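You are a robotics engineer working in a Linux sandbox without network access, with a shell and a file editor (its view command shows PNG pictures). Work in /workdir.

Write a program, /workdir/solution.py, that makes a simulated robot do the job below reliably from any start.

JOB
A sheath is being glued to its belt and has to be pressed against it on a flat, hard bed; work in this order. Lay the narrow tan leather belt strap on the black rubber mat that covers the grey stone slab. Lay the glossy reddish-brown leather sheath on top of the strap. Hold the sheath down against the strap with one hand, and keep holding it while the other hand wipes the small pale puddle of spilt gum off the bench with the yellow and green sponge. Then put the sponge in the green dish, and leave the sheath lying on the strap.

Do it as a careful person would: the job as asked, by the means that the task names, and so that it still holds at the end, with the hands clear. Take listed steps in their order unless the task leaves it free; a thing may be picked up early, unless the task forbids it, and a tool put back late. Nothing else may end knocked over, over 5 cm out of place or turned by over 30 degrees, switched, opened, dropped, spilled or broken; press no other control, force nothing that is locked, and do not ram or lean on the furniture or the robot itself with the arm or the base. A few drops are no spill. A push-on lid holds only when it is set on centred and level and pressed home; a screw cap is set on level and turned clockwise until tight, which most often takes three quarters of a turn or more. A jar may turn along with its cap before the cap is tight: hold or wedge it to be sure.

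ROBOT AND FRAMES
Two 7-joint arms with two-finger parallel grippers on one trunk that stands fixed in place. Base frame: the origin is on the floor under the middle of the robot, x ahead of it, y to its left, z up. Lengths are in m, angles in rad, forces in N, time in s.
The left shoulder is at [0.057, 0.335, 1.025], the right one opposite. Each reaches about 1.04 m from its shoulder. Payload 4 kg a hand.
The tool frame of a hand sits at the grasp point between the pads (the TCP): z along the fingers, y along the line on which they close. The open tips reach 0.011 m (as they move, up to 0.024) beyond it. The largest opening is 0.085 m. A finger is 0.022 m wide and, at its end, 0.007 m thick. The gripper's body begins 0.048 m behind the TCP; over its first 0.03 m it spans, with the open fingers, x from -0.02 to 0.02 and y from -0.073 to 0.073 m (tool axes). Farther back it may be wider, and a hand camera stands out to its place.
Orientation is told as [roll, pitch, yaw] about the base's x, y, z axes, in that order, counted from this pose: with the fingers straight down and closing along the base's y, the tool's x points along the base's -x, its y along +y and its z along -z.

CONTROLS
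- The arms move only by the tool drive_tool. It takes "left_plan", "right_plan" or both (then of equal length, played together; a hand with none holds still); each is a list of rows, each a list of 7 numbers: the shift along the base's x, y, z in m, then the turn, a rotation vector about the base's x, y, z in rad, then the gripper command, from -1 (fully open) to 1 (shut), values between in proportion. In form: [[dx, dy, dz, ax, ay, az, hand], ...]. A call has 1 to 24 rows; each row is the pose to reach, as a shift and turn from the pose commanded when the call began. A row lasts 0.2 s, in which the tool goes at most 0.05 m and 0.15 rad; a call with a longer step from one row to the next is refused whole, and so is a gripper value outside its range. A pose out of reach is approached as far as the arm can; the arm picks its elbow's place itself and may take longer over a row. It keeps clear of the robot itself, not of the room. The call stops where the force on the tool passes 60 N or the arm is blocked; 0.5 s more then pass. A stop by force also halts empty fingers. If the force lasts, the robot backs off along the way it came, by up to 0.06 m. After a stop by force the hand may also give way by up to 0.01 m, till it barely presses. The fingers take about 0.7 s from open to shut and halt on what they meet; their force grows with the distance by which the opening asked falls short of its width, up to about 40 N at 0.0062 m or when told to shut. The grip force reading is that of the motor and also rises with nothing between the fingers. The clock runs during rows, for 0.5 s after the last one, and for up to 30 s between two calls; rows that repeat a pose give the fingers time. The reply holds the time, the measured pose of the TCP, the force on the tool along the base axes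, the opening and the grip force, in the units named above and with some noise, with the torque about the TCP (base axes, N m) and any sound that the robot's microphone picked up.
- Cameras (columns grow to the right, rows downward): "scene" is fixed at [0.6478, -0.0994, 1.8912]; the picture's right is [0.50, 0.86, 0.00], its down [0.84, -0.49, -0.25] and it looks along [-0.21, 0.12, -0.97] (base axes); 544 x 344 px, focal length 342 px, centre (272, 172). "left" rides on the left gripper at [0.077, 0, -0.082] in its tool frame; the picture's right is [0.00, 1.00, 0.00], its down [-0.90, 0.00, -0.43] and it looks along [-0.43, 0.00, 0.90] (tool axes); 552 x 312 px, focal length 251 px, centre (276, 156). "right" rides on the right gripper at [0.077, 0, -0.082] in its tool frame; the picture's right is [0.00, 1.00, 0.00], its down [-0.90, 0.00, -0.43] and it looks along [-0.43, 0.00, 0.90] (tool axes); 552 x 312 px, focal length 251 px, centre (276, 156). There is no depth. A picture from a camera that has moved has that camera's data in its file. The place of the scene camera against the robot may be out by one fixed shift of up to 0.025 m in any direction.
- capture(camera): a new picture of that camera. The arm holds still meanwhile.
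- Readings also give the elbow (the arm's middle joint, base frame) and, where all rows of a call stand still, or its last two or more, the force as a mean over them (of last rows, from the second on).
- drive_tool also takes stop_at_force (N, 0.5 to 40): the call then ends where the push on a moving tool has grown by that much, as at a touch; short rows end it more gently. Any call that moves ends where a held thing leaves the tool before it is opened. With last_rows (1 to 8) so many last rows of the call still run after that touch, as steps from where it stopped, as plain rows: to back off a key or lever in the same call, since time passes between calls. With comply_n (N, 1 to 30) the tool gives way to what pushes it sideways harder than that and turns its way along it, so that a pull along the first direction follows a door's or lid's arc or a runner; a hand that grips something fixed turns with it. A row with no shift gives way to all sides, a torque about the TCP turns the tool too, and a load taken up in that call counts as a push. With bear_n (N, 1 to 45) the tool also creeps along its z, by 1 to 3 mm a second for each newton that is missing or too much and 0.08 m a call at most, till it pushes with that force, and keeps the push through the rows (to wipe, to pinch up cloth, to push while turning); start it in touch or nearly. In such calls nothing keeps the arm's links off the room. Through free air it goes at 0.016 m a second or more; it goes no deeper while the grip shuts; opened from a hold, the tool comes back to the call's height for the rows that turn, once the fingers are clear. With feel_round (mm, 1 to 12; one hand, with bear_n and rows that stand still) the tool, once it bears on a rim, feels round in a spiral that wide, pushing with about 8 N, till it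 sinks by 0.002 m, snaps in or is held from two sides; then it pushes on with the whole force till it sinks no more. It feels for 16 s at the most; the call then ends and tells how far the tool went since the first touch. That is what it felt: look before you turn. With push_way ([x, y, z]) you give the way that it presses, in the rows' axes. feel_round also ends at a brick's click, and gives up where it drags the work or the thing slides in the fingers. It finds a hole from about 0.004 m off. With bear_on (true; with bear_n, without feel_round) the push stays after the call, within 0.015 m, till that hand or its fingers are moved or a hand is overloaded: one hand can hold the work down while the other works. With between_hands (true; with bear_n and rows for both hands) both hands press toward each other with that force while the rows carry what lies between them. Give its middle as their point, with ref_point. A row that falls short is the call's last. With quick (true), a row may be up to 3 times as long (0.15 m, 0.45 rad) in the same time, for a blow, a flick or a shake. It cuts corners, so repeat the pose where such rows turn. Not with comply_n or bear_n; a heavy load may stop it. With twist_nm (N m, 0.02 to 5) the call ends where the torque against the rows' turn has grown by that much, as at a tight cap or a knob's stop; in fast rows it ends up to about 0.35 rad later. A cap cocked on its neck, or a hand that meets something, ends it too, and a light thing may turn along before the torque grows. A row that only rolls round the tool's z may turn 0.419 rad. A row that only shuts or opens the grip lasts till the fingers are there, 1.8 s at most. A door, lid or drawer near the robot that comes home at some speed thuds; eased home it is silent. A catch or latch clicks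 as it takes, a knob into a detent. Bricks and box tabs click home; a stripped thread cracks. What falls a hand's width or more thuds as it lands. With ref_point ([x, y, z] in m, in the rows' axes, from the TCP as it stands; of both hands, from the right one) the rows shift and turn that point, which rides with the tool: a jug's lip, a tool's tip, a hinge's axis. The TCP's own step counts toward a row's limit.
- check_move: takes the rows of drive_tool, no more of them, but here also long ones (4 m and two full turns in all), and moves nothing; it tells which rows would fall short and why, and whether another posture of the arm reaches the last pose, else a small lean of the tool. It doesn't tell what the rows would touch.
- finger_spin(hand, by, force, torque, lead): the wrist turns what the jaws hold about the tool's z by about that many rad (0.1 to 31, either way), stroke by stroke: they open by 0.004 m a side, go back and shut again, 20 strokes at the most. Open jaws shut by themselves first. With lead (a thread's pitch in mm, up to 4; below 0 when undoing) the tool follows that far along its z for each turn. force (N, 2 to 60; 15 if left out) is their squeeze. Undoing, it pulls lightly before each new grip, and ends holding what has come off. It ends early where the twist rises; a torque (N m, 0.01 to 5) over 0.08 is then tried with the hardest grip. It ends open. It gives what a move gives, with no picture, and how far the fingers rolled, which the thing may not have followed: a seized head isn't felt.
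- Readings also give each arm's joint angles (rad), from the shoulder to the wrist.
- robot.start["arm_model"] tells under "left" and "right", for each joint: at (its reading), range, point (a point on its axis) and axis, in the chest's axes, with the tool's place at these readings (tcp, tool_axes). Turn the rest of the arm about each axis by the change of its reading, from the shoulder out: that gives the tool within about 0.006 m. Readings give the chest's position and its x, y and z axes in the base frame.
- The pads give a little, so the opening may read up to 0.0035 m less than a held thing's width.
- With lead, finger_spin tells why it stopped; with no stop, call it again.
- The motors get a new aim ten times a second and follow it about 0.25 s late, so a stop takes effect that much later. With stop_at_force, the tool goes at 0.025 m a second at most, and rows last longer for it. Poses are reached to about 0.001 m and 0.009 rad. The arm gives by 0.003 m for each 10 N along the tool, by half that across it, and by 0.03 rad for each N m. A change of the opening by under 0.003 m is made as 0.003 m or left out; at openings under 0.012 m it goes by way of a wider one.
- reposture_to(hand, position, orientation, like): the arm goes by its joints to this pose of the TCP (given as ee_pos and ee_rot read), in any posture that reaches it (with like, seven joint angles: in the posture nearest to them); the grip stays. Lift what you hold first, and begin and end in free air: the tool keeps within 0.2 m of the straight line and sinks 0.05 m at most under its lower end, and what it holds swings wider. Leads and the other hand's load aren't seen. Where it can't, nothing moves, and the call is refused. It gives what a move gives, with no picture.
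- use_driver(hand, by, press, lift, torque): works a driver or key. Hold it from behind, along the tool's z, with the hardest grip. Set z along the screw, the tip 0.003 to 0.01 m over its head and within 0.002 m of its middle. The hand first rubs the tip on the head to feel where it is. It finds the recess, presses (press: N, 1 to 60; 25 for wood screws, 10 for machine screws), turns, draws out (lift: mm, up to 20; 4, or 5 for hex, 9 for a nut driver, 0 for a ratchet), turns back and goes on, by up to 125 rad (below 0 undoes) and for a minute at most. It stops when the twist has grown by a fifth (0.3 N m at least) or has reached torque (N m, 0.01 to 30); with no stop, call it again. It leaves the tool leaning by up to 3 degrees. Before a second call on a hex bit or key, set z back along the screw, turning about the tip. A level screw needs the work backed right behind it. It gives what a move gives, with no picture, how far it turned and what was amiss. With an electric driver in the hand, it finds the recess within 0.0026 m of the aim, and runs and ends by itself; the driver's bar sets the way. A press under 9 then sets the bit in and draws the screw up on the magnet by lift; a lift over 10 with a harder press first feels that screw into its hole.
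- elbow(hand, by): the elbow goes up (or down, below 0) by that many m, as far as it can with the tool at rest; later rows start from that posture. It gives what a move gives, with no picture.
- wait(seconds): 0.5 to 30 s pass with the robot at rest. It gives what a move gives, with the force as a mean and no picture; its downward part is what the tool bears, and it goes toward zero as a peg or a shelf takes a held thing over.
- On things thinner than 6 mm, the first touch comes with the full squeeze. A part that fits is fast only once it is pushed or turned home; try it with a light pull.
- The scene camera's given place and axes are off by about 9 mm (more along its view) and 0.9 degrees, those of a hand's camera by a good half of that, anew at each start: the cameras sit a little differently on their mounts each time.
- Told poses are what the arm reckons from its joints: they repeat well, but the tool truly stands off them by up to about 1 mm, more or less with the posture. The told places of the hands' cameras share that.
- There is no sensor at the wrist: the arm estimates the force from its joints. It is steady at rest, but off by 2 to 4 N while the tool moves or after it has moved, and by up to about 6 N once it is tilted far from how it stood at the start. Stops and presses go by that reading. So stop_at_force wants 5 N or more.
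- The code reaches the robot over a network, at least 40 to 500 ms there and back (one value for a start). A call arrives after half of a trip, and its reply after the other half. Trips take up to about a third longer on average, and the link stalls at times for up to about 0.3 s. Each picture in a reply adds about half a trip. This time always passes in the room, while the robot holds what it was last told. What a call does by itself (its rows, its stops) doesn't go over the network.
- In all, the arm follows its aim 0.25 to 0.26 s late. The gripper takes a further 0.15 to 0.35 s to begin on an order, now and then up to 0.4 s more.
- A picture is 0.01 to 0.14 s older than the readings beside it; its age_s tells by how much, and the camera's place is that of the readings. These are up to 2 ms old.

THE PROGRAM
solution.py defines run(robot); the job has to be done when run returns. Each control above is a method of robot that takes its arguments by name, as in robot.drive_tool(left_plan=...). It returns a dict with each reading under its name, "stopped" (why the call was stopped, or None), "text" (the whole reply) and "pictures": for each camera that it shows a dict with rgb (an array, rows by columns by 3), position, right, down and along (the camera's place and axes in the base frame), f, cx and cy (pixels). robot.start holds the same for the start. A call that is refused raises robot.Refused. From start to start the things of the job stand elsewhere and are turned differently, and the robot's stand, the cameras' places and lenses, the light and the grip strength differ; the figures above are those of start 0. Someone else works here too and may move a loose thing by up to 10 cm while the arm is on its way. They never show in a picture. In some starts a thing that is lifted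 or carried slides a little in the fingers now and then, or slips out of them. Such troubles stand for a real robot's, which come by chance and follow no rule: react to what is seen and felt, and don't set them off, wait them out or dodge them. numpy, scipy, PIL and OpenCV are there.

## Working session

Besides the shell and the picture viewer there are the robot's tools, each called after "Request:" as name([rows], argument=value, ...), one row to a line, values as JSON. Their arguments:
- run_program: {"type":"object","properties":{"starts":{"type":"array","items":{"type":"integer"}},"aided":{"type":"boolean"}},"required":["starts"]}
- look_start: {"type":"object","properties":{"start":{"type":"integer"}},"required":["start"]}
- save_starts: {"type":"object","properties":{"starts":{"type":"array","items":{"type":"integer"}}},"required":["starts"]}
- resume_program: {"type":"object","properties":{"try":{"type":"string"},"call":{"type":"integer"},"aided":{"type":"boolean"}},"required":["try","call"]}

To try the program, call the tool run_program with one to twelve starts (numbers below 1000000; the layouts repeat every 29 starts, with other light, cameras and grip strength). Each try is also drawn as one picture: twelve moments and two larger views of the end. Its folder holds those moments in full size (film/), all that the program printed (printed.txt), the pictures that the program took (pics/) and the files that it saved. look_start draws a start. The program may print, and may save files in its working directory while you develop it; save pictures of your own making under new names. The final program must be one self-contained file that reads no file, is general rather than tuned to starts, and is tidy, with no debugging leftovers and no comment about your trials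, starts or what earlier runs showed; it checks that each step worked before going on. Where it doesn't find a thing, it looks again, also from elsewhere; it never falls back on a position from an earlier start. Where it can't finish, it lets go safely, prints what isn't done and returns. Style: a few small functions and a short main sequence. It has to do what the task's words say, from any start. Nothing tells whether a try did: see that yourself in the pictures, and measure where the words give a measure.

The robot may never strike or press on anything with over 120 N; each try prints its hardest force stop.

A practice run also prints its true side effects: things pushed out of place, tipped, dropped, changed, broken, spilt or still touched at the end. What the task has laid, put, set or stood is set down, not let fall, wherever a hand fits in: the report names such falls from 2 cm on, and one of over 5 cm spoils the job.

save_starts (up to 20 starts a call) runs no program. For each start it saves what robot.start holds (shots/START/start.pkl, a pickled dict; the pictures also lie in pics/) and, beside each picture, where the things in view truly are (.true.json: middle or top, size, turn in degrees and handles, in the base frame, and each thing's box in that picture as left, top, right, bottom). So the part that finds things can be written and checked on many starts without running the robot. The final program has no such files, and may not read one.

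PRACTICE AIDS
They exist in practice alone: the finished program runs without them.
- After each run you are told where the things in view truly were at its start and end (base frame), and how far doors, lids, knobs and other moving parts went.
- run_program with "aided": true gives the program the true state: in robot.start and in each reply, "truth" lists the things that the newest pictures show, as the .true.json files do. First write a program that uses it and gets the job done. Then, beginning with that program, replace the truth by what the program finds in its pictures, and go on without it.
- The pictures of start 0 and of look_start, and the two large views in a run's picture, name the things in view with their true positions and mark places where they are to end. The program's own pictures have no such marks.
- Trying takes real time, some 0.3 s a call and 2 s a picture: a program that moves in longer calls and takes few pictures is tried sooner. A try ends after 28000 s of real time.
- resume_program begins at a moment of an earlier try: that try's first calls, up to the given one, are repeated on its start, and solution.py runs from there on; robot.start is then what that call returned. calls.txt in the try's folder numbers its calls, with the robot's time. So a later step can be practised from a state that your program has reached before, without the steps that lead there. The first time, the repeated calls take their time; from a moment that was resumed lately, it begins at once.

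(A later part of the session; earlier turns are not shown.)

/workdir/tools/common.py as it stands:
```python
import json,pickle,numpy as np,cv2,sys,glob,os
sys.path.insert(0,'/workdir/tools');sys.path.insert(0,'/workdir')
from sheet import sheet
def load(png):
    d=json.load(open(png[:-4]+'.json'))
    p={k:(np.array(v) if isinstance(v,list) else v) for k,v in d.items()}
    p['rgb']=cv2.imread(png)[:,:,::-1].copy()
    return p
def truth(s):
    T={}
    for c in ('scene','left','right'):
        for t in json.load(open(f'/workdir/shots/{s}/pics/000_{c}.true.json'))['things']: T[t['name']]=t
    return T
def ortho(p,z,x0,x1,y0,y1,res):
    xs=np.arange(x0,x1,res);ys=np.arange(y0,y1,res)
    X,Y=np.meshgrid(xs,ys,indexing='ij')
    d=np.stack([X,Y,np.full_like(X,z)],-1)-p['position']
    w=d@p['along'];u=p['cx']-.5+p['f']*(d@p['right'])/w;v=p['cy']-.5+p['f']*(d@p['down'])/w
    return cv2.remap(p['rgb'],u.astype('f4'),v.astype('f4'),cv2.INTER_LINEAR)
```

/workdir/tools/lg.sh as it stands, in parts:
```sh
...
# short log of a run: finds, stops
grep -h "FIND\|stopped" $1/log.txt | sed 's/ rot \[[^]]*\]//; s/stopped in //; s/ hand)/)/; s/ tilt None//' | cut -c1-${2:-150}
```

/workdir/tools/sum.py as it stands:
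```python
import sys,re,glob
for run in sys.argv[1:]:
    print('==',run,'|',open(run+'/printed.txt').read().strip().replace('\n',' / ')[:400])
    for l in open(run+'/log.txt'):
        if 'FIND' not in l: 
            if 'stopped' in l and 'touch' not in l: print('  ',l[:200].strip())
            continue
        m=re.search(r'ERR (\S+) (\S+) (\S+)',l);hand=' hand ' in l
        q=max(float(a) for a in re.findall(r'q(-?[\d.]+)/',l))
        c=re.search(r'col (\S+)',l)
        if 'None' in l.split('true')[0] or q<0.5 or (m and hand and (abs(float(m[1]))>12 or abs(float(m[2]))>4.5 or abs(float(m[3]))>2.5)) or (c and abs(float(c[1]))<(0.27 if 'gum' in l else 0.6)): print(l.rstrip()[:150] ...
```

Request:
run_program(starts=[15,24,1,2,4,5], aided=true)

```text
start 15: the program ran to its end; ended at 500 s after 265 calls; force stops 0; side effects: none; picture: runs/015_start15/film.png
truly, at the start (base frame, m): leather strap middle [0.559, 0.06, 0.912], turned 180.0 degrees; pounding mat middle [0.622, -0.285, 0.948], turned -179.0 degrees; russet sheath middle [0.507, 0.199, 0.919], turned 151.0 degrees; sponge middle [0.704, 0.033, 0.926]; green dish middle [0.495, 0.384, 0.922], turned 47.0 degrees; pack of chalk middle [0.665, -0.189, 0.963], turned 175.0 degrees; pack of tracing film middle [0.685, -0.182, 0.955], turned -178.0 degrees; granite slab middle [0.625, -0.28, 0.927], turned 180.0 degrees; glue bottle middle [0.711, 0.384, 0.929], turned -171.0 degrees; bag of blue beads middle [0.78, 0.209, 0.93]; conditioner jar middle [0.817, 0.108, 0.937], turned 166.0 degrees
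truly, at the end (base frame, m): leather strap middle [0.611, -0.298, 0.953], turned 180.0 degrees; pounding mat middle [0.623, -0.285, 0.948], turned -179.0 degrees; russet sheath middle [0.628, -0.296, 0.964], turned -180.0 degrees; sponge middle [0.495, 0.38, 0.936]; green dish middle [0.495, 0.384, 0.922], turned 47.0 degrees; granite slab middle [0.625, -0.28, 0.927], turned 180.0 degrees; pack of chalk middle [0.669, -0.189, 0.963], turned 175.0 degrees; pack of tracing film middle [0.689, -0.182, 0.955], turned -178.0 degrees; yellow note middle [0.676, 0.601, 0.911], its own corners [[0.698, 0.656, 0.91], [0.617, 0.613, 0.911], [0.653, 0.546, 0.91], [0.734, 0.589, 0.91]], 100% lying open; glue bottle middle [0.711, 0.384, 0.929], turned -171.0 degrees
truly, parts that move: press ram slides from 0 (shut) to 23 (open) mm: 0 at the start, 0 to 0 on the way, 0 at the end
trying again: the strap has slipped from the fingers
trying again: the strap has slipped from the fingers
trying again: the strap has slipped from the fingers
trying again: the strap has been moved
trying again: the strap has slipped from the fingers
trying again: the strap has slipped from the fingers
trying again: the sheath has slipped from the fingers
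trying again: the sheath has slipped from the fingers
trying again: the sheath has slipped from the fingers
trying again: the sponge has slipped from the fingers

start 24: the program ran to its end; ended at 363 s after 202 calls; force stops 0; side effects: strap was dropped, not set down; leather strap was let fall 6 cm into its place; picture: runs/015_start24/film.png
truly, at the start (base frame, m): leather strap middle [0.609, 0.11, 0.912], turned 180.0 degrees; pounding mat middle [0.672, -0.235, 0.948], turned -179.0 degrees; russet sheath middle [0.632, 0.181, 0.919], turned 179.0 degrees; sponge middle [0.744, 0.052, 0.926]; green dish middle [0.552, 0.46, 0.922], turned 66.0 degrees; pack of chalk middle [0.715, -0.139, 0.963], turned 175.0 degrees; granite slab middle [0.675, -0.23, 0.927], turned 180.0 degrees; pack of tracing film middle [0.735, -0.132, 0.955], turned -178.0 degrees
truly, at the end (base frame, m): pounding mat middle [0.673, -0.235, 0.948], turned -179.0 degrees; russet sheath middle [0.674, -0.254, 0.964], turned 179.0 degrees; sponge middle [0.552, 0.457, 0.936]; green dish middle [0.552, 0.46, 0.922], turned 66.0 degrees; granite slab middle [0.675, -0.23, 0.927], turned 180.0 degrees; pack of chalk middle [0.716, -0.139, 0.963], turned 175.0 degrees; pack of tracing film middle [0.736, -0.132, 0.955], turned -178.0 degrees
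truly, parts that move: press ram slides from 0 (shut) to 23 (open) mm: 0 at the start, 0 to 0 on the way, 0 at the end; lace box lid turns from 0 (shut) to 140 (open) degrees: -0 at the start, -0 to -0 on the way, -0 at the end
trying again: the strap has slipped from the fingers
trying again: the strap has slipped from the fingers
trying again: the strap has slipped from the fingers
trying again: the sheath has slipped from the fingers
trying again: the sponge has slipped from the fingers

start 1: the program ran to its end; ended at 327 s after 192 calls; force stops 0; side effects: none; picture: runs/015_start1/film.png
truly, at the start (base frame, m): leather strap middle [0.559, 0.06, 0.912], turned 180.0 degrees; pounding mat middle [0.622, -0.285, 0.948], turned -179.0 degrees; russet sheath middle [0.499, 0.118, 0.919], turned -177.0 degrees; sponge middle [0.626, -0.013, 0.926]; green dish middle [0.473, 0.259, 0.922], turned 123.0 degrees; pack of chalk middle [0.665, -0.189, 0.963], turned 175.0 degrees; glue bottle middle [0.711, 0.384, 0.929], turned -171.0 degrees; pack of tracing film middle [0.685, -0.182, 0.955], turned -178.0 degrees; granite slab middle [0.625, -0.28, 0.927], turned 180.0 degrees; bag of blue beads middle [0.78, 0.209, 0.93]
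truly, at the end (base frame, m): leather strap middle [0.612, -0.302, 0.953], turned -179.0 degrees; pounding mat middle [0.622, -0.285, 0.948], turned -179.0 degrees; russet sheath middle [0.636, -0.3, 0.964], turned -178.0 degrees; sponge middle [0.472, 0.257, 0.936]; green dish middle [0.473, 0.259, 0.922], turned 123.0 degrees; yellow note middle [0.246, 0.68, 0.92], its own corners [[0.295, 0.71, 0.91], [0.195, 0.707, 0.91], [0.197, 0.649, 0.91], [0.297, 0.652, 0.91]], 87% lying open; granite slab middle [0.625, -0.28, 0.927], turned 180.0 degrees; pack of chalk middle [0.665, -0.189, 0.963], turned 175.0 degrees; leg cord middle [0.347, 0.754, 0.912]; pack of tracing film middle [0.685, -0.182, 0.955], turned -178.0 degrees; press ram middle [0.59, -0.585, 1.123], slid to 0.0 (shut 0.0, open 0.023); long sheath middle [0.17, 0.735, 0.921], turned -169.0 degrees; yellow note middle [0.676, 0.601, 0.911], its own corners [[0.698, 0.656, 0.91], [0.617, 0.613, 0.911], [0.653, 0.546, 0.91], [0.734, 0.589, 0.91]], 100% lying open; glue bottle middle [0.711, 0.384, 0.929], turned -171.0 degrees
truly, parts that move: press ram slides from 0 (shut) to 23 (open) mm: 0 at the start, 0 to 0 on the way, 0 at the end; press lever turns from 0 (shut) to 26 (open) degrees: -0 at the start, -0 to -0 on the way, -0 at the end
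trying again: the strap has slipped from the fingers
trying again: the strap has slipped from the fingers
trying again: the sheath has slipped from the fingers
trying again: the fingers have missed the sheath
trying again: the sheath has slipped from the fingers
trying again: the sheath does not lie on the strap

start 2: the program ran to its end; ended at 349 s after 189 calls; force stops 0; side effects: none; picture: runs/015_start2/film.png
truly, at the start (base frame, m): leather strap middle [0.609, 0.11, 0.912], turned 180.0 degrees; pounding mat middle [0.672, -0.235, 0.948], turned -179.0 degrees; russet sheath middle [0.61, 0.18, 0.919], turned 180.0 degrees; sponge middle [0.684, 0.01, 0.926]; green dish middle [0.587, 0.332, 0.922], turned -17.0 degrees; pack of chalk middle [0.715, -0.139, 0.963], turned 175.0 degrees; granite slab middle [0.675, -0.23, 0.927], turned 180.0 degrees; pack of tracing film middle [0.735, -0.132, 0.955], turned -178.0 degrees
truly, at the end (base frame, m): leather strap middle [0.654, -0.248, 0.953], turned 179.0 degrees; pounding mat middle [0.673, -0.235, 0.948], turned -179.0 degrees; russet sheath middle [0.67, -0.247, 0.964], turned 179.0 degrees; sponge middle [0.585, 0.328, 0.936]; green dish middle [0.587, 0.332, 0.922], turned -17.0 degrees; granite slab middle [0.675, -0.23, 0.927], turned 180.0 degrees; press ram middle [0.64, -0.535, 1.123], slid to 0.0 (shut 0.0, open 0.023); pack of chalk middle [0.716, -0.139, 0.963], turned 175.0 degrees; pack of tracing film middle [0.736, -0.132, 0.955], turned -178.0 degrees
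truly, parts that move: press ram slides from 0 (shut) to 23 (open) mm: 0 at the start, 0 to 0 on the way, 0 at the end
trying again: the strap has slipped from the fingers
trying again: the strap has slipped from the fingers
trying again: the strap has been moved
trying again: the sheath has slipped from the fingers
trying again: the sheath has slipped from the fingers
trying again: the sponge has slipped from the fingers

start 4: the program ran to its end; ended at 308 s after 182 calls; force stops 0; side effects: leather strap was let fall 2 cm into its place; picture: runs/015_start4/film.png
truly, at the start (base frame, m): leather strap middle [0.559, 0.01, 0.912], turned 180.0 degrees; pounding mat middle [0.622, -0.335, 0.948], turned -179.0 degrees; russet sheath middle [0.56, 0.08, 0.919], turned 180.0 degrees; sponge middle [0.677, -0.087, 0.926]; green dish middle [0.477, 0.266, 0.922], turned -143.0 degrees; pack of chalk middle [0.665, -0.239, 0.963], turned 175.0 degrees; granite slab middle [0.625, -0.33, 0.927], turned 180.0 degrees; pack of tracing film middle [0.685, -0.232, 0.955], turned -178.0 degrees; glue bottle middle [0.711, 0.334, 0.929], turned -171.0 degrees; bag of blue beads middle [0.78, 0.159, 0.93]; bag of red beads middle [0.794, -0.082, 0.926]
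truly, at the end (base frame, m): pounding mat middle [0.622, -0.335, 0.948], turned -179.0 degrees; russet sheath middle [0.636, -0.349, 0.964], turned 180.0 degrees; sponge middle [0.478, 0.263, 0.936]; green dish middle [0.477, 0.266, 0.922], turned -143.0 degrees; yellow note middle [0.246, 0.63, 0.92], its own corners [[0.295, 0.66, 0.91], [0.195, 0.657, 0.91], [0.197, 0.599, 0.91], [0.297, 0.602, 0.91]], 87% lying open; leg cord middle [0.347, 0.704, 0.912]; granite slab middle [0.625, -0.33, 0.927], turned 180.0 degrees; pack of chalk middle [0.665, -0.239, 0.963], turned 175.0 degrees; pack of tracing film middle [0.685, -0.232, 0.955], turned -178.0 degrees; long sheath middle [0.17, 0.685, 0.921], turned -169.0 degrees; yellow note middle [0.675, 0.551, 0.911], its own corners [[0.698, 0.606, 0.91], [0.617, 0.563, 0.911], [0.653, 0.496, 0.91], [0.734, 0.539, 0.91]], 100% lying open; nylon sheath middle [0.412, 0.847, 0.921], turned -88.0 degrees; press ram middle [0.59, -0.635, 1.123], slid to 0.0 (shut 0.0, open 0.023); glue bottle middle [0.711, 0.334, 0.929], turned -171.0 degrees
truly, parts that move: press ram slides from 0 (shut) to 23 (open) mm: 0 at the start, 0 to 0 on the way, 0 at the end; press lever turns from 0 (shut) to 26 (open) degrees: -0 at the start, -0 to -0 on the way, -0 at the end
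trying again: the strap has been moved
trying again: the strap has slipped from the fingers
trying again: the strap has slipped from the fingers
trying again: the sheath has slipped from the fingers
trying again: the sheath has slipped from the fingers
trying again: the fingers have missed the sheath

start 5: the program ran to its end; ended at 350 s after 167 calls; force stops 0; side effects: none; picture: runs/015_start5/film.png
truly, at the start (base frame, m): leather strap middle [0.559, 0.06, 0.912], turned 180.0 degrees; pounding mat middle [0.622, -0.285, 0.948], turned -179.0 degrees; russet sheath middle [0.56, 0.13, 0.919], turned 180.0 degrees; sponge middle [0.685, -0.039, 0.926]; green dish middle [0.499, 0.242, 0.922], turned -94.0 degrees; pack of chalk middle [0.665, -0.189, 0.963], turned 175.0 degrees; granite slab middle [0.625, -0.28, 0.927], turned 180.0 degrees; pack of tracing film middle [0.685, -0.182, 0.955], turned -178.0 degrees
truly, at the end (base frame, m): leather strap middle [0.648, -0.297, 0.953], turned -179.0 degrees; pounding mat middle [0.622, -0.285, 0.948], turned -179.0 degrees; russet sheath middle [0.662, -0.297, 0.964], turned -178.0 degrees; sponge middle [0.498, 0.238, 0.936]; green dish middle [0.499, 0.242, 0.922], turned -94.0 degrees; granite slab middle [0.625, -0.28, 0.927], turned 180.0 degrees; pack of chalk middle [0.665, -0.189, 0.963], turned 175.0 degrees; pack of tracing film middle [0.685, -0.182, 0.955], turned -178.0 degrees; press ram middle [0.59, -0.585, 1.123], slid to 0.0 (shut 0.0, open 0.023); yellow note middle [0.676, 0.601, 0.911], its own corners [[0.698, 0.656, 0.91], [0.617, 0.613, 0.911], [0.653, 0.546, 0.91], [0.734, 0.589, 0.91]], 100% lying open; glue bottle middle [0.711, 0.384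, 0.929], turned -171.0 degrees
truly, parts that move: press ram slides from 0 (shut) to 23 (open) mm: 0 at the start, 0 to 0 on the way, 0 at the end
trying again: the strap has slipped from the fingers
trying again: the strap has slipped from the fingers
trying again: the sheath has slipped from the fingers
trying again: the sponge has slipped from the fingers
```

```bash
cd /workdir && grep -v "capture" runs/015_start24/log.txt | sed 's/ tilt None//' | cut -c1-200 | sed -n 8,100p
```

```text
8 t20 r 10 [0.5517, 0.0977, 1.0997] rot [0.01, 0.43, 3.11] F [0.2, 0.4, -1.4] gap 0.0851 0.0  
   FIND strap hand [0.613 0.108] -0 0.910 q0.83/1.00 q0.39/1.00 ERR 4.1 -2.0 -0.5 true [0.609, 0.11, 0.912] tilt 0
10 t23 r 4 [0.6127, 0.1067, 1.0122] rot [-0.01, 0.22, 3.13] F [-1.1, -0.8, 0.0] gap 0.044 0.0  
   FIND strap hand [0.613 0.109] 0 0.910 q0.80/1.00 q0.38/0.83 ERR 4.0 -1.0 0.0 true [0.609, 0.11, 0.912] tilt 0
12 t24 r 1 [0.6132, 0.1101, 1.0125] rot [0.0, 0.22, -3.14] F [-0.8, -0.9, 0.8] gap 0.044 0.1  
13 t30 r 22 [0.6127, 0.1086, 0.9338] rot [0.0, 0.23, -3.14] F [-1.6, -1.4, 0.4] gap 0.044 0.1  stopped in row 22 (right hand): touch
14 t31 r 1 [0.6126, 0.1087, 0.9363] rot [0.0, 0.23, -3.14] F [-0.8, -1.5, -0.3] gap 0.044 0.0  
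   FIND strap hand [0.613 0.11 ] -0 0.910 q0.72/0.74 q0.21/0.47 ERR 4.0 0.0 -0.5 true [0.609, 0.11, 0.912] tilt 0
16 t33 r 2 [0.6127, 0.1085, 0.936] rot [0.0, 0.23, 3.14] F [-1.5, -0.7, -1.0] gap 0.0249 33.3  
17 t35 r 4 [0.6124, 0.1083, 1.0113] rot [0.0, 0.23, 3.14] F [0.4, -0.1, -0.6] gap 0.0249 33.0  
18 t38 r 13 [0.6059, -0.0021, 1.0212] rot [-0.0, 0.23, -1.59] F [-2.0, 0.3, -1.7] gap 0.0249 32.9  
   DROP strap [ 0.606 -0.002  1.021  1.554  0.227  0.005]
19 t40 r 5 [0.6067, -0.0601, 1.0214] rot [0.0, 0.22, -1.59] F [-1.2, 1.8, 0.1] gap 0.0548 0.0  
20 t41 r 2 [0.6067, -0.0601, 1.0214] rot [0.0, 0.22, -1.59] F [-1.2, 1.8, 0.2] gap 0.0708 0.0  
21 t42 r 3 [0.6061, -0.0605, 1.0655] rot [0.0, 0.22, -1.59] F [-0.8, -1.4, -0.6] gap 0.0708 0.0  
22 t43 l 1 [0.3697, 0.4804, 1.1599] rot [-0.0, -0.0, 3.14] F [1.5, -0.8, -1.8] gap 0.0851 0.0  
23 t47 r 14 [0.5631, 0.1087, 1.1004] rot [0.0, 0.42, 3.14] F [-0.4, -2.0, -0.6] gap 0.0847 0.1  
   FIND strap hand [ 0.608 -0.04 ] -90 0.910 q0.43/1.00 q0.82/1.00 ERR -15.0 1.0 0.0 true [0.607, -0.055, 0.94] tilt 15
25 t51 r 13 [0.6085, -0.0902, 1.0995] rot [0.0, 0.42, -1.57] F [-2.3, -0.2, 1.2] gap 0.0847 0.2  
   FIND strap hand [ 0.609 -0.056] -90 0.910 q0.59/1.00 q0.68/1.00 ERR 1.0 2.0 -0.5 true [0.607, -0.055, 0.94] tilt 15
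27 t54 r 4 [0.6084, -0.0557, 1.0129] rot [0.0, -0.0, -1.58] F [-2.6, -0.3, 0.6] gap 0.0449 0.1  
   FIND strap hand [ 0.607 -0.067] -90 0.910 q0.66/0.99 q0.74/0.98 ERR 12.0 0.1 -0.5 true [0.607, -0.055, 0.94] tilt 15
29 t56 r 1 [0.6066, -0.0662, 1.0116] rot [0.0, 0.0, -1.57] F [-3.2, 0.5, -0.2] gap 0.0449 0.1  
30 t61 r 22 [0.608, -0.0677, 0.932] rot [0.0, 0.0, -1.58] F [0.6, 0.2, -0.9] gap 0.0444 0.1  stopped in row 22 (right hand): touch
31 t62 r 1 [0.6078, -0.0677, 0.9342] rot [0.0, 0.0, -1.58] F [-1.8, 0.3, -1.4] gap 0.0444 0.0  
   FIND strap hand [ 0.606 -0.067] -90 0.910 q0.61/0.79 q0.25/0.47 ERR 12.0 -0.9 -0.5 true [0.607, -0.055, 0.94] tilt 15
33 t64 r 2 [0.6075, -0.0676, 0.9341] rot [-0.0, 0.0, -1.58] F [-0.6, -0.2, -0.2] gap 0.0244 32.5  
34 t66 r 4 [0.6081, -0.0682, 1.0124] rot [-0.0, 0.0, -1.58] F [-0.8, -1.1, -0.9] gap 0.0244 32.4  
35 t69 r 13 [0.6052, -0.2338, 1.0196] rot [-0.0, 0.0, -1.59] F [0.3, 0.0, 0.3] gap 0.0244 32.7  
36 t70 r 4 [0.6246, -0.24, 1.0199] rot [0.0, 0.0, -2.07] F [-1.5, -1.1, -1.4] gap 0.0244 32.9  
   DROP strap [ 0.625 -0.24   1.02   1.071 -0.    -0.002]
37 t72 r 5 [0.6329, -0.243, 1.0207] rot [-0.0, -0.0, -2.31] F [-1.6, -0.8, 0.8] gap 0.0552 0.1  
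38 t74 r 2 [0.6336, -0.2432, 1.0211] rot [-0.0, -0.0, -2.31] F [-1.4, -1.1, 1.2] gap 0.0713 0.1  
39 t75 r 3 [0.6334, -0.2426, 1.0658] rot [-0.0, -0.0, -2.32] F [-1.5, -1.1, -0.1] gap 0.0713 0.1  
40 t75 l 1 [0.3699, 0.4801, 1.16] rot [-0.0, -0.0, 3.14] F [-0.7, 1.0, -1.2] gap 0.0851 0.0  
41 t78 r 9 [0.6062, -0.1167, 1.1] rot [-0.0, 0.42, -1.58] F [-2.2, 0.2, -0.5] gap 0.0851 0.0  
   FIND strap hand [ 0.648 -0.217] 52 0.951 q-0.01/0.00 q0.98/0.48 ERR 23.2 -1.3 -3.5 true [0.633, -0.234, 0.962] tilt 6
43 t81 r 6 [0.6172, -0.2567, 1.1412] rot [-0.0, 0.42, -2.25] F [-2.2, 0.6, -1.9] gap 0.0851 0.1  
   FIND strap hand [ 0.639 -0.23 ] 54 0.951 q-0.00/0.00 q0.99/1.00 ERR 7.1 -2.7 -0.5 true [0.633, -0.234, 0.962] tilt 6
45 t84 r 5 [0.6397, -0.2292, 1.0214] rot [0.0, 0.0, -2.18] F [-1.7, -0.9, -0.7] gap 0.0436 0.1  
   FIND strap hand [ 0.637 -0.23 ] 56 0.951 q-0.00/0.00 q0.99/0.94 ERR 5.1 -0.8 0.5 true [0.633, -0.234, 0.962] tilt 6
47 t85 r 1 [0.6367, -0.2307, 1.0201] rot [-0.0, -0.0, -2.18] F [-0.8, 0.0, -0.4] gap 0.0436 0.1  
48 t89 r 15 [0.6364, -0.2298, 0.9727] rot [0.0, 0.0, -2.17] F [-2.2, -1.3, 2.1] gap 0.044 0.4  stopped in row 15 (right hand): touch
49 t90 r 1 [0.6365, -0.2299, 0.9751] rot [0.0, 0.0, -2.17] F [-1.9, -1.3, -1.7] gap 0.0436 0.0  
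   FIND strap hand [ 0.637 -0.23 ] 54 0.951 q-0.11/0.00 q1.00/0.79 ERR 5.1 -0.7 -1.0 true [0.633, -0.234, 0.962] tilt 6
51 t92 r 2 [0.6365, -0.23, 0.975] rot [0.0, 0.0, -2.17] F [-2.5, -0.6, -0.5] gap 0.0253 32.7  
52 t93 r 3 [0.6361, -0.2301, 1.0212] rot [0.0, 0.0, -2.17] F [-1.1, -1.5, -0.3] gap 0.0253 33.3  
53 t95 r 8 [0.6611, -0.2494, 1.0206] rot [0.0, 0.0, -2.98] F [-2.3, -0.9, -0.6] gap 0.0 26.0  stopped in row 7 (right hand): the held thing left the tool; the commanded pose is now the measured one
54 t97 r 2 [0.6611, -0.2493, 1.0206] rot [0.0, 0.0, -2.98] F [-2.1, -0.6, -0.9] gap 0.0299 0.1  
55 t98 r 3 [0.6614, -0.2501, 1.0653] rot [0.0, 0.0, -2.98] F [-1.7, 1.1, -1.0] gap 0.0299 0.0  
56 t99 l 1 [0.3699, 0.4801, 1.16] rot [-0.0, -0.0, 3.14] F [1.4, 0.5, -0.1] gap 0.0851 0.0  
57 t101 r 10 [0.6081, -0.2711, 1.1414] rot [0.0, 0.42, -2.18] F [-0.3, 0.6, -0.3] gap 0.0847 0.1  
   FIND strap hand [ 0.646 -0.238] 23 0.951 q-0.00/0.00 q0.98/1.00 ERR 4.7 -1.1 0.0 true [0.641, -0.239, 0.953] tilt 0
59 t104 r 5 [0.5999, -0.2573, 1.1409] rot [-0.0, 0.42, -2.74] F [-2.1, 0.3, -1.9] gap 0.0847 0.2  
   FIND strap hand [ 0.645 -0.239] 23 0.951 q0.00/-0.00 q0.98/1.00 ERR 3.7 -2.1 0.0 true [0.641, -0.239, 0.953] tilt 0
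61 t107 r 5 [0.6452, -0.24, 1.0211] rot [0.0, 0.0, -2.74] F [-1.7, -2.1, -0.7] gap 0.044 0.0  
   FIND strap hand [ 0.645 -0.237] 24 0.951 q-0.00/0.00 q0.98/0.92 ERR 4.7 -0.1 0.5 true [0.641, -0.239, 0.953] tilt 0
63 t109 r 1 [0.6444, -0.2366, 1.0208] rot [-0.0, -0.0, -2.73] F [-1.3, -1.2, -1.3] gap 0.044 0.1  
64 t112 r 15 [0.6462, -0.2378, 0.9728] rot [0.0, 0.0, -2.73] F [-0.9, -0.6, 2.4] gap 0.044 0.6  stopped in row 15 (right hand): touch
65 t113 r 1 [0.6462, -0.2379, 0.9751] rot [0.0, 0.0, -2.73] F [-0.8, -0.3, 0.6] gap 0.044 0.0  
   FIND strap hand [ 0.645 -0.237] 24 0.951 q-0.03/0.00 q0.98/0.80 ERR 4.7 -0.1 0.5 true [0.641, -0.239, 0.953] tilt 0
67 t116 r 2 [0.6462, -0.2378, 0.975] rot [0.0, 0.0, -2.73] F [-0.7, -0.3, 0.8] gap 0.0249 32.8  
68 t117 r 3 [0.6456, -0.2381, 1.0213] rot [0.0, -0.0, -2.73] F [-1.3, -0.5, -2.0] gap 0.0249 32.9  
69 t119 r 4 [0.6664, -0.254, 1.0198] rot [0.0, 0.0, 3.12] F [-0.7, -0.7, -1.0] gap 0.0249 32.9  
70 t122 r 15 [0.6665, -0.2538, 0.9749] rot [0.0, -0.0, 3.13] F [-1.5, -2.1, -0.2] gap 0.0249 33.0  stopped in row 15 (right hand): touch
71 t124 r 2 [0.6665, -0.2539, 0.9748] rot [0.0, -0.0, 3.13] F [-1.6, -1.9, -0.6] gap 0.0407 0.1  
72 t125 r 3 [0.6657, -0.2537, 1.0194] rot [0.0, -0.0, 3.12] F [-2.7, -0.1, 0.0] gap 0.0407 0.1  
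73 t126 r 4 [0.6156, -0.2532, 1.1411] rot [-0.0, 0.42, 3.12] F [0.3, -1.7, -0.7] gap 0.0851 0.0  
   FIND strap hand [ 0.665 -0.256] -2 0.951 q0.00/-0.00 q0.98/1.00 ERR 4.0 -2.9 -0.5 true [0.661, -0.253, 0.953] tilt 0
   FIND sheath scene [0.622 0.169] -2 0.910 q0.79/0.92 q0.69/0.92 ERR -9.6 -12.3 -1.0 true [0.632, 0.181, 0.919] tilt 0
76 t132 r 11 [0.5601, 0.1561, 1.1012] rot [0.0, 0.42, 3.1] F [-0.8, -0.5, 0.3] gap 0.0851 0.1  
   FIND sheath hand [0.631 0.176] -2 0.910 q0.80/0.89 q0.31/0.91 ERR -0.9 -5.1 -0.5 true [0.632, 0.181, 0.919] tilt 0
78 t137 r 12 [0.3712, -0.25, 1.1594] rot [-0.0, 0.0, -3.14] F [0.1, 0.9, 0.3] gap 0.0851 0.0  
79 t141 l 11 [0.5562, 0.0971, 1.1504] rot [-0.0, 0.42, -3.14] F [1.0, -0.5, -1.5] gap 0.0851 0.1  
81 t143 l 6 [0.6303, 0.1753, 1.0123] rot [0.0, -0.0, 3.11] F [-1.5, -0.9, -0.9] gap 0.0625 0.1  
   FIND sheath hand [0.625 0.179] -1 0.910 q0.90/0.83 q0.43/0.65 ERR -7.0 -2.1 0.0 true [0.632, 0.181, 0.919] tilt 0
83 t145 l 1 [0.6252, 0.179, 1.0116] rot [0.0, -0.0, 3.12] F [0.5, 0.0, -0.3] gap 0.0625 0.1  
84 t150 l 22 [0.6253, 0.1788, 0.9286] rot [-0.0, 0.0, 3.13] F [-1.2, 0.3, 2.4] gap 0.0625 0.4  stopped in row 22 (left hand): touch
85 t151 l 1 [0.6251, 0.1787, 0.9321] rot [-0.0, 0.0, 3.13] F [-1.2, -1.1, -2.2] gap 0.0625 0.0  
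   FIND sheath hand [0.625 0.179] -2 0.910 q0.93/0.58 q0.50/0.20 ERR -7.0 -2.2 -1.0 true [0.632, 0.181, 0.919] tilt 0
87 t154 l 2 [0.6253, 0.1788, 0.9324] rot [-0.01, 0.0, 3.13] F [-0.3, -0.7, -2.6] gap 0.0436 32.9  
88 t156 l 4 [0.6251, 0.1782, 1.0116] rot [-0.01, 0.0, 3.13] F [-0.1, -0.1, -3.7] gap 0.0436 32.2  
89 t157 l 3 [0.5861, 0.1039, 1.0125] rot [-0.0, 0.0, 3.14] F [0.4, -0.2, -2.7] gap 0.0436 32.7  
90 t162 l 22 [0.5861, 0.1044, 0.9333] rot [0.0, 0.0, -3.14] F [-0.6, 0.8, 0.7] gap 0.0436 31.0  stopped in row 22 (left hand): touch
91 t163 l 2 [0.586, 0.1044, 0.9332] rot [0.0, 0.0, -3.14] F [0.1, 0.4, 0.4] gap 0.0596 0.1  
92 t164 l 3 [0.5863, 0.1042, 0.9786] rot [0.0, 0.0, -3.14] F [-1.0, -0.2, -2.3] gap 0.0596 0.0  
93 t166 l 5 [0.5862, 0.1059, 1.0594] rot [0.01, 0.01, -3.13] F [1.2, -1.5, -2.7] gap 0.0596 0.1  
94 t170 l 12 [0.3709, 0.4783, 1.1607] rot [-0.01, -0.01, 3.14] F [-1.7, -1.0, -2.4] gap 0.0596 0.1  
95 t174 r 15 [0.5861, 0.1033, 1.0128] rot [0.0, 0.12, -3.14] F [-0.8, -1.4, -0.1] gap 0.0625 0.1  
   FIND sheath hand [0.589 0.102] 0 0.910 q0.84/0.85 q0.39/0.69 ERR -4.0 -2.0 0.5 true [0.593, 0.104, 0.919] tilt 0
97 t176 r 1 [0.5883, 0.1025, 1.0117] rot [0.0, 0.12, -3.14] F [-2.5, -1.4, -0.5] gap 0.0625 0.1  
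98 t181 r 22 [0.5891, 0.1017, 0.9296] rot [0.0, 0.12, -3.13] F [-1.7, -0.5, 3.0] gap 0.0625 0.3  
99 t182 r 2 [0.5887, 0.1018, 0.9296] rot [0.0, 0.13, -3.13] F [-1.1, 0.2, 1.7] gap 0.0625 0.6  stopped in row 2 (right hand): touch
```

```bash
cd /workdir && for s in 15 1 2 4 5; do echo "== $s"; grep -A60 "DROP\|left the tool" runs/015_start$s/log.txt | awk '/DROP|left the tool/{print substr($0,1,110);n=0;next} /FIND/&&/hand \[/&&n<1{n++;print substr($0,1,150)}'; done; python3 tools/sum.py runs/015_* | grep -v "left the tool"| cut -c1-170
```

```text
== 15
18 t40 r 20 [0.5621, 0.0297, 1.0159] rot [-0.0, -0.0, -2.54] F [-0.7, 0.3, 1.0] gap 0.0 19.5  stopped in row 6
   FIND strap hand [0.561 0.045] 16 0.910 q0.86/1.00 q0.39/1.00 ERR 3.1 -1.6 0.0 true [0.558, 0.046, 0.912] tilt 0
31 t63 r 4 [0.5654, 0.0475, 0.9943] rot [0.0, 0.0, -2.86] F [-1.0, 0.2, 0.7] gap 0.0 13.5  stopped in row 4 (r
   FIND strap hand [0.56  0.046] 16 0.910 q0.84/1.00 q0.39/1.00 ERR 1.8 -1.6 0.5 true [0.558, 0.047, 0.912] tilt 0
   DROP strap [ 0.554 -0.163  1.021  1.571 -0.003 -0.005]
   FIND strap hand [ 0.558 -0.209] -90 0.951 q0.57/0.08 q0.96/0.59 ERR -2.1 2.0 0.0 true [0.556, -0.211, 0.953] tilt 0
73 t136 r 14 [0.6098, -0.2958, 1.021] rot [0.0, 0.0, -3.08] F [-1.3, 0.1, -0.1] gap 0.0 20.3  stopped in row 1
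   FIND strap hand [ 0.591 -0.289] 10 0.951 q0.00/0.00 q0.97/1.00 ERR -1.3 1.2 -0.5 true [0.593, -0.29, 0.953] tilt 0
88 t162 r 3 [0.5945, -0.2898, 1.0209] rot [-0.01, 0.0, -2.95] F [0.2, -1.4, 0.0] gap 0.0 18.8  stopped in row 
   FIND strap hand [ 0.595 -0.292] 11 0.951 q0.00/-0.00 q0.97/1.00 ERR 1.2 0.3 0.0 true [0.594, -0.293, 0.953] tilt 0
122 t225 l 5 [0.4975, 0.203, 1.0122] rot [0.0, 0.0, 2.65] F [-0.8, -1.6, 0.2] gap 0.0311 1.2  stopped in row 5
   FIND sheath hand [0.502 0.206] -33 0.910 q0.83/0.91 q0.54/0.80 ERR -1.8 -1.3 1.0 true [0.504, 0.206, 0.919] tilt 0
   DROP sheath [ 0.551  0.038  1.013  0.231  0.    -0.002]
   FIND sheath hand [0.556 0.027] 28 0.910 q0.83/0.85 q0.34/0.85 ERR -3.2 -3.5 0.5 true [0.557, 0.032, 0.919] tilt 0
   DROP sheath [ 0.559 -0.284  1.022  1.455  0.005  0.   ]
   FIND sheath hand [ 0.565 -0.289] 78 0.951 q0.85/0.88 q0.94/0.83 ERR -5.9 -0.7 0.0 true [0.566, -0.283, 0.965] tilt 2
   DROP sponge [ 0.51  -0.031  0.971 -0.004  0.269  0.004]
   FIND sponge hand [ 0.504 -0.035] -1 0.910 q1.00/1.00 q0.53/1.00 col 0.65 ERR 2.0 -2.9 -0.4 true [0.502, -0.032, 0.926] tilt None
== 1
   DROP strap [ 0.554 -0.021  1.022  1.581  0.003 -0.   ]
   FIND strap hand [ 0.557 -0.062] -90 0.910 q0.87/1.00 q0.77/1.00 ERR 3.0 2.0 -0.5 true [0.555, -0.059, 0.934] tilt 11
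   DROP strap [ 0.554 -0.166  1.021  1.576 -0.002  0.004]
   FIND strap hand [ 0.551 -0.175] -86 0.951 q0.00/-0.00 q0.92/0.81 ERR -2.1 1.7 0.5 true [0.549, -0.177, 0.953] tilt 0
   DROP sheath [ 0.554 -0.167  1.021  1.583  0.     0.002]
   FIND sheath hand [ 0.556 -0.202] -89 0.951 q0.86/0.88 q0.88/0.85 ERR 8.0 0.9 0.0 true [0.555, -0.194, 0.962] tilt 1
   DROP sheath [ 0.562 -0.35   1.022  0.007 -0.004 -0.005]
   FIND sheath hand [ 0.576 -0.326] 2 0.951 q0.91/0.83 q0.93/0.70 ERR -58.4 -1.3 -0.5 true [0.634, -0.322, 0.963] tilt 6
== 2
   DROP strap [ 0.597 -0.169  1.022  1.556  0.231  0.002]
   FIND strap hand [ 0.594 -0.21 ] 88 0.951 q0.00/-0.00 q0.97/1.00 ERR 2.8 1.7 -0.5 true [0.596, -0.213, 0.953] tilt 0
37 t77 r 7 [0.6196, -0.2242, 1.0205] rot [-0.0, -0.0, -2.22] F [-0.6, -1.1, 0.1] gap 0.0 20.7  stopped in row 
   FIND strap hand [ 0.599 -0.212] 66 0.951 q0.00/-0.00 q0.99/1.00 ERR 4.6 2.3 -0.5 true [0.599, -0.217, 0.957] tilt 5
   DROP sheath [ 0.598  0.065  1.02   1.194  0.422 -0.002]
   FIND sheath hand [0.596 0.044] 74 0.910 q0.82/0.87 q0.51/0.78 ERR -5.1 0.6 0.0 true [0.598, 0.049, 0.919] tilt 0
   DROP sheath [ 0.596  0.033  1.018  1.468 -0.     0.   ]
   FIND sheath hand [0.596 0.032] -90 0.910 q0.80/0.85 q0.76/0.59 ERR 5.6 -1.0 -0.5 true [0.597, 0.038, 0.919] tilt 0
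   DROP sponge [ 0.57   0.075  0.989 -0.016  0.182 -0.004]
   FIND sponge hand [0.575 0.127] 2 0.910 q0.98/0.80 q0.80/0.64 col 0.66 ERR 2.6 -6.1 0.1 true [0.572, 0.133, 0.926] tilt None
== 4
   DROP strap [ 0.521  0.021  1.013  0.131  0.003 -0.005]
   FIND strap hand [0.522 0.01 ] 15 0.910 q0.88/1.00 q0.42/1.00 ERR 3.6 -0.6 0.0 true [0.518, 0.01, 0.912] tilt 0
   DROP strap [ 0.554 -0.098  1.022  1.569 -0.004 -0.002]
   FIND strap hand [ 0.557 -0.142] -90 0.910 q0.56/1.00 q0.82/1.00 ERR 0.2 5.6 2.5 true [0.551, -0.142, 0.938] tilt 14
   DROP sheath [ 0.553 -0.026  1.018  1.092  0.002  0.   ]
   FIND sheath hand [ 0.557 -0.045] 72 0.910 q0.87/0.88 q0.41/0.89 ERR -6.4 -1.0 1.0 true [0.558, -0.039, 0.919] tilt 0
   DROP sheath [ 0.553 -0.187  1.02   1.569 -0.     0.002]
   FIND sheath hand [ 0.555 -0.234] -89 0.951 q0.79/0.91 q0.85/0.86 ERR 6.0 -0.1 1.0 true [0.555, -0.228, 0.96] tilt 0
== 5
   DROP strap [ 0.556 -0.005  1.02   1.339 -0.002 -0.   ]
   FIND strap hand [ 0.558 -0.011] 86 0.910 q0.81/1.00 q0.33/1.00 ERR 2.5 -0.6 0.0 true [0.557, -0.013, 0.912] tilt 0
   DROP strap [ 0.554 -0.22   1.022  1.58  -0.     0.002]
   FIND strap hand [ 0.553 -0.267] -89 0.951 q-0.00/0.00 q0.98/1.00 ERR -2.0 -1.0 0.0 true [0.554, -0.269, 0.953] tilt 0
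   DROP sheath [ 0.592 -0.312  1.022  0.978  0.096 -0.003]
   FIND sheath hand [ 0.596 -0.315] 52 0.951 q0.85/0.89 q0.94/0.86 ERR -2.2 -0.5 0.0 true [0.597, -0.313, 0.964] tilt 2
   DROP sponge [ 0.509 -0.002  0.987  0.004  0.249  0.002]
   FIND sponge hand [0.509 0.036] 1 0.910 q0.98/0.49 q0.98/0.35 col 0.64 ERR 6.2 -0.8 -0.9 true [0.503, 0.037, 0.926] tilt None
== runs/015_start1 | trying again: the strap has slipped from the fingers / trying again: the strap has slipped from the fingers / trying again: the sheath has slipped fr
   FIND strap hand [ 0.555 -0.076] -89 0.910 q0.87/1.00 q0.68/0.91 ERR 17.0 -0.3 0.0 true [0.555, -0.059, 0.934] tilt 11
   FIND strap hand [ 0.555 -0.076] -88 0.910 q0.92/0.68 q0.36/0.35 ERR 17.0 -0.6 1.0 true [0.555, -0.059, 0.934] tilt 11
   FIND sheath hand [0.486 0.116] 3 0.910 q0.90/0.82 q0.45/0.62 ERR -13.2 -1.5 0.0 true [0.499, 0.118, 0.919] tilt 0
   FIND sheath hand [0.486 0.117] 2 0.910 q0.92/0.52 q0.35/0.17 ERR -13.2 -0.7 -1.0 true [0.499, 0.118, 0.919] tilt 0
   FIND sheath hand None q0.00/-0.00 q0.79/0.16  true [0.555, -0.194, 0.962] tilt 1
   FIND sheath hand [ 0.556 -0.218] -88 0.951 q0.42/1.00 q0.95/0.83 ERR 24.0 0.2 1.0 true [0.555, -0.194, 0.962] tilt 1
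   FIND sheath hand [ 0.555 -0.218] -88 0.951 q0.31/0.90 q0.97/0.61 ERR 24.0 -1.0 1.5 true [0.555, -0.194, 0.962] tilt 1
   FIND sheath hand [ 0.557 -0.21 ] -86 0.951 q0.56/0.94 q0.94/0.70 ERR 16.0 -0.4 1.5 true [0.556, -0.194, 0.962] tilt 1
   FIND sheath hand [ 0.557 -0.21 ] -87 0.951 q0.25/0.96 q0.95/0.63 ERR 16.0 -0.2 1.0 true [0.556, -0.194, 0.962] tilt 1
   FIND sheath hand [ 0.576 -0.326] 2 0.951 q0.91/0.83 q0.93/0.70 ERR -58.4 -1.3 -0.5 true [0.634, -0.322, 0.963] tilt 6
   FIND sheath hand [ 0.618 -0.326] 2 0.951 q0.59/1.00 q0.98/0.82 ERR -16.3 -3.0 -0.5 true [0.634, -0.322, 0.963] tilt 6
   FIND sheath hand [ 0.618 -0.325] 3 0.951 q0.33/0.84 q0.97/0.55 ERR -16.3 -1.7 0.5 true [0.634, -0.322, 0.963] tilt 6
   FIND sheath hand [ 0.618 -0.312] -1 0.951 q0.39/1.00 q0.98/0.85 ERR -17.0 -3.3 0.0 true [0.635, -0.309, 0.964] tilt 0
   FIND sheath hand [ 0.618 -0.311] 1 0.951 q0.29/0.81 q0.96/0.54 ERR -17.1 -1.7 2.0 true [0.635, -0.309, 0.964] tilt 0
   FIND dish scene [0.484 0.259] 0 0.910 q0.43/1.00 ERR 11.0 0.0 0.0 true [0.473, 0.259, 0.922] tilt 0
   FIND gum scene [ 0.517 -0.026] 0 0.910 q0.80/1.00 col -0.26
   FIND sponge hand [ 0.627 -0.018] -76 0.910 q0.65/0.94 q0.34/0.24 col 0.55 ERR 5.5 -0.0 -0.2 true [0.626, -0.013, 0.926] tilt None
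   FIND dish hand [0.473 0.262] 0 0.910 q0.47/1.00 ERR 0.0 3.0 0.0 true [0.473, 0.259, 0.922] tilt 0
== runs/015_start15 | trying again: the strap has slipped from the fingers / trying again: the strap has slipped from the fingers / trying again: the strap has slipped fr
   FIND sheath hand None q0.90/0.34 q0.91/0.26  true [0.566, -0.283, 0.965] tilt 2
   FIND sheath hand [ 0.563 -0.297] 78 0.951 q0.50/0.99 q0.96/0.81 ERR -13.9 -0.1 0.5 true [0.566, -0.283, 0.965] tilt 2
   FIND sheath hand [ 0.563 -0.297] 79 0.951 q0.27/0.87 q0.95/0.60 ERR -13.9 0.0 1.0 true [0.566, -0.283, 0.965] tilt 2
   FIND sponge hand [ 0.508 -0.033] -0 0.910 q0.49/1.00 q0.16/0.28 col 0.54 ERR 6.0 -0.9 0.1 true [0.502, -0.032, 0.926] tilt None
   FIND dish hand [0.499 0.378] 0 0.910 q0.59/0.56 ERR 4.0 -6.0 0.0 true [0.495, 0.384, 0.922] tilt 0
   FIND dish hand [0.498 0.384] 0 0.910 q0.49/1.00 ERR 3.0 0.0 0.0 true [0.495, 0.384, 0.922] tilt 0
== runs/015_start2 | trying again: the strap has slipped from the fingers / trying again: the strap has slipped from the fingers / trying again: the strap has been moved 
   FIND strap hand None q0.00/-0.00 q0.51/0.54  true [0.596, -0.213, 0.953] tilt 0
   FIND strap hand [ 0.579 -0.26 ] 66 0.951 q-0.41/0.00 q0.78/0.64 ERR -47.4 -0.2 -1.5 true [0.599, -0.217, 0.957] tilt 5
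   FIND sheath hand [0.597 0.023] -90 0.910 q0.87/0.82 q0.51/0.59 ERR 14.6 0.1 -0.5 true [0.597, 0.038, 0.919] tilt 0
   FIND sheath hand [0.597 0.023] -90 0.910 q0.89/0.61 q0.43/0.23 ERR 14.6 -0.0 0.0 true [0.597, 0.038, 0.919] tilt 0
   FIND gum scene [0.612 0.023] 0 0.910 q0.44/1.00 col -0.29
   FIND gum hand [0.569 0.02 ] 0 0.910 q0.45/1.00 col -0.29
   FIND sponge hand [0.575 0.127] 2 0.910 q0.98/0.80 q0.80/0.64 col 0.66 ERR 2.6 -6.1 0.1 true [0.572, 0.133, 0.926] tilt None
   FIND sponge hand [0.577 0.133] 2 0.910 q0.47/1.00 q0.12/0.28 col 0.53 ERR 5.1 -0.3 0.1 true [0.572, 0.133, 0.926] tilt None
   FIND dish hand [0.589 0.327] 0 0.910 q0.56/0.53 ERR 2.0 -5.0 0.0 true [0.587, 0.332, 0.922] tilt 0
   FIND dish hand [0.589 0.332] 0 0.910 q0.42/1.00 ERR 2.0 0.0 0.0 true [0.587, 0.332, 0.922] tilt 0
== runs/015_start24 | trying again: the strap has slipped from the fingers / trying again: the strap has slipped from the fingers / trying again: the strap has slipped fr
   FIND strap hand [ 0.608 -0.04 ] -90 0.910 q0.43/1.00 q0.82/1.00 ERR -15.0 1.0 0.0 true [0.607, -0.055, 0.94] tilt 15
   FIND strap hand [ 0.648 -0.217] 52 0.951 q-0.01/0.00 q0.98/0.48 ERR 23.2 -1.3 -3.5 true [0.633, -0.234, 0.962] tilt 6
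   FIND sheath hand [0.631 0.176] -2 0.910 q0.80/0.89 q0.31/0.91 ERR -0.9 -5.1 -0.5 true [0.632, 0.181, 0.919] tilt 0
   FIND sheath hand None q0.04/0.00 q0.03/0.00  true [0.633, -0.276, 0.964] tilt 2
   FIND sheath hand [ 0.634 -0.282] 46 0.951 q0.86/0.88 q0.96/0.87 ERR -3.2 -4.7 0.0 true [0.633, -0.276, 0.964] tilt 2
   FIND sheath hand [ 0.673 -0.259] -2 0.951 q0.72/0.92 q0.96/0.91 ERR -0.9 -5.0 -0.5 true [0.674, -0.254, 0.964] tilt 0
   FIND sponge hand None q0.97/0.44 q0.73/0.37  true [0.559, 0.132, 0.926] tilt None
   FIND sponge hand [0.565 0.131] 2 0.910 q0.52/1.00 q0.19/0.29 col 0.55 ERR 6.0 -1.2 0.9 true [0.559, 0.132, 0.926] tilt None
   FIND sheath hand [ 0.673 -0.259] -2 0.951 q0.72/0.92 q0.97/0.92 ERR -0.9 -5.0 -0.5 true [0.674, -0.254, 0.964] tilt 0
== runs/015_start4 | trying again: the strap has been moved / trying again: the strap has slipped from the fingers / trying again: the strap has slipped from the fingers 
   FIND strap hand [ 0.557 -0.142] -90 0.910 q0.56/1.00 q0.82/1.00 ERR 0.2 5.6 2.5 true [0.551, -0.142, 0.938] tilt 14
   FIND strap hand [ 0.551 -0.158] -92 0.910 q0.71/0.99 q0.69/0.94 ERR 16.1 0.2 0.0 true [0.551, -0.142, 0.938] tilt 14
   FIND strap hand [ 0.551 -0.158] -90 0.910 q0.61/0.74 q0.23/0.41 ERR 16.1 -0.3 1.5 true [0.551, -0.142, 0.938] tilt 14
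   FIND sheath hand None q0.87/0.47 q0.79/0.40  true [0.555, -0.228, 0.96] tilt 0
   FIND sheath hand [ 0.555 -0.241] -90 0.951 q0.33/0.99 q0.92/0.66 ERR 13.0 -0.1 0.5 true [0.555, -0.228, 0.96] tilt 0
   FIND dish scene [0.474 0.266] 0 0.910 q0.33/1.00 ERR -3.0 -0.0 0.0 true [0.477, 0.266, 0.922] tilt 0
   FIND gum scene [ 0.512 -0.075] 0 0.910 q0.65/1.00 col -0.25
   FIND dish hand [0.478 0.266] 0 0.910 q0.47/1.00 ERR 1.0 0.0 0.0 true [0.477, 0.266, 0.922] tilt 0
== runs/015_start5 | trying again: the strap has slipped from the fingers / trying again: the strap has slipped from the fingers / trying again: the sheath has slipped fr
   FIND strap hand None q0.00/-0.00 q0.84/0.13  true [0.554, -0.269, 0.953] tilt 0
   FIND sheath hand None q0.00/-0.00 q-0.00/0.00  true [0.597, -0.313, 0.964] tilt 2
   FIND sheath hand [ 0.591 -0.325] 51 0.951 q0.55/0.99 q0.94/0.83 ERR -13.2 -3.3 -1.0 true [0.597, -0.313, 0.964] tilt 2
   FIND sheath hand [ 0.59  -0.325] 52 0.951 q0.29/0.88 q0.97/0.63 ERR -13.3 -2.0 0.5 true [0.597, -0.313, 0.964] tilt 2
   FIND dish hand [0.501 0.242] 0 0.910 q0.44/1.00 ERR 2.0 0.0 0.0 true [0.499, 0.242, 0.922] tilt 0
```

```bash
cd /workdir && python3 tools/rg.py runs/015_*/find*dish.pkl runs/015_*/find*gum.pkl | awk '{split($3,a,"/"); if (substr(a[1],2)+0<0.5) print}'; python3 tools/rg.py draw $(python3 tools/rg.py runs/015_start{2,4}/find*dish.pkl runs/015_start2/find*gum.pkl | awk '{split($3,a,"/"); if (substr(a[1],2)+0<0.48) print "runs/"$1}') $(ls runs/015_start24/find*sponge.pkl | tail -2 | head -1)
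```

```text
015_start1/find_151_dish.pkl               scene q0.43/1.00   11.0    0.0   0.0
015_start1/find_187_dish.pkl               hand  q0.47/1.00    0.0    3.0   0.0
015_start15/find_260_dish.pkl              hand  q0.49/1.00    3.0    0.0   0.0
015_start2/find_184_dish.pkl               hand  q0.42/1.00    2.0    0.0   0.0
015_start4/find_143_dish.pkl               scene q0.33/1.00   -3.0   -0.0   0.0
015_start4/find_177_dish.pkl               hand  q0.47/1.00    1.0    0.0   0.0
015_start5/find_162_dish.pkl               hand  q0.44/1.00    2.0    0.0   0.0
015_start2/find_129_gum.pkl                scene q0.44/1.00 found
015_start2/find_131_gum.pkl                hand  q0.45/1.00 found
```

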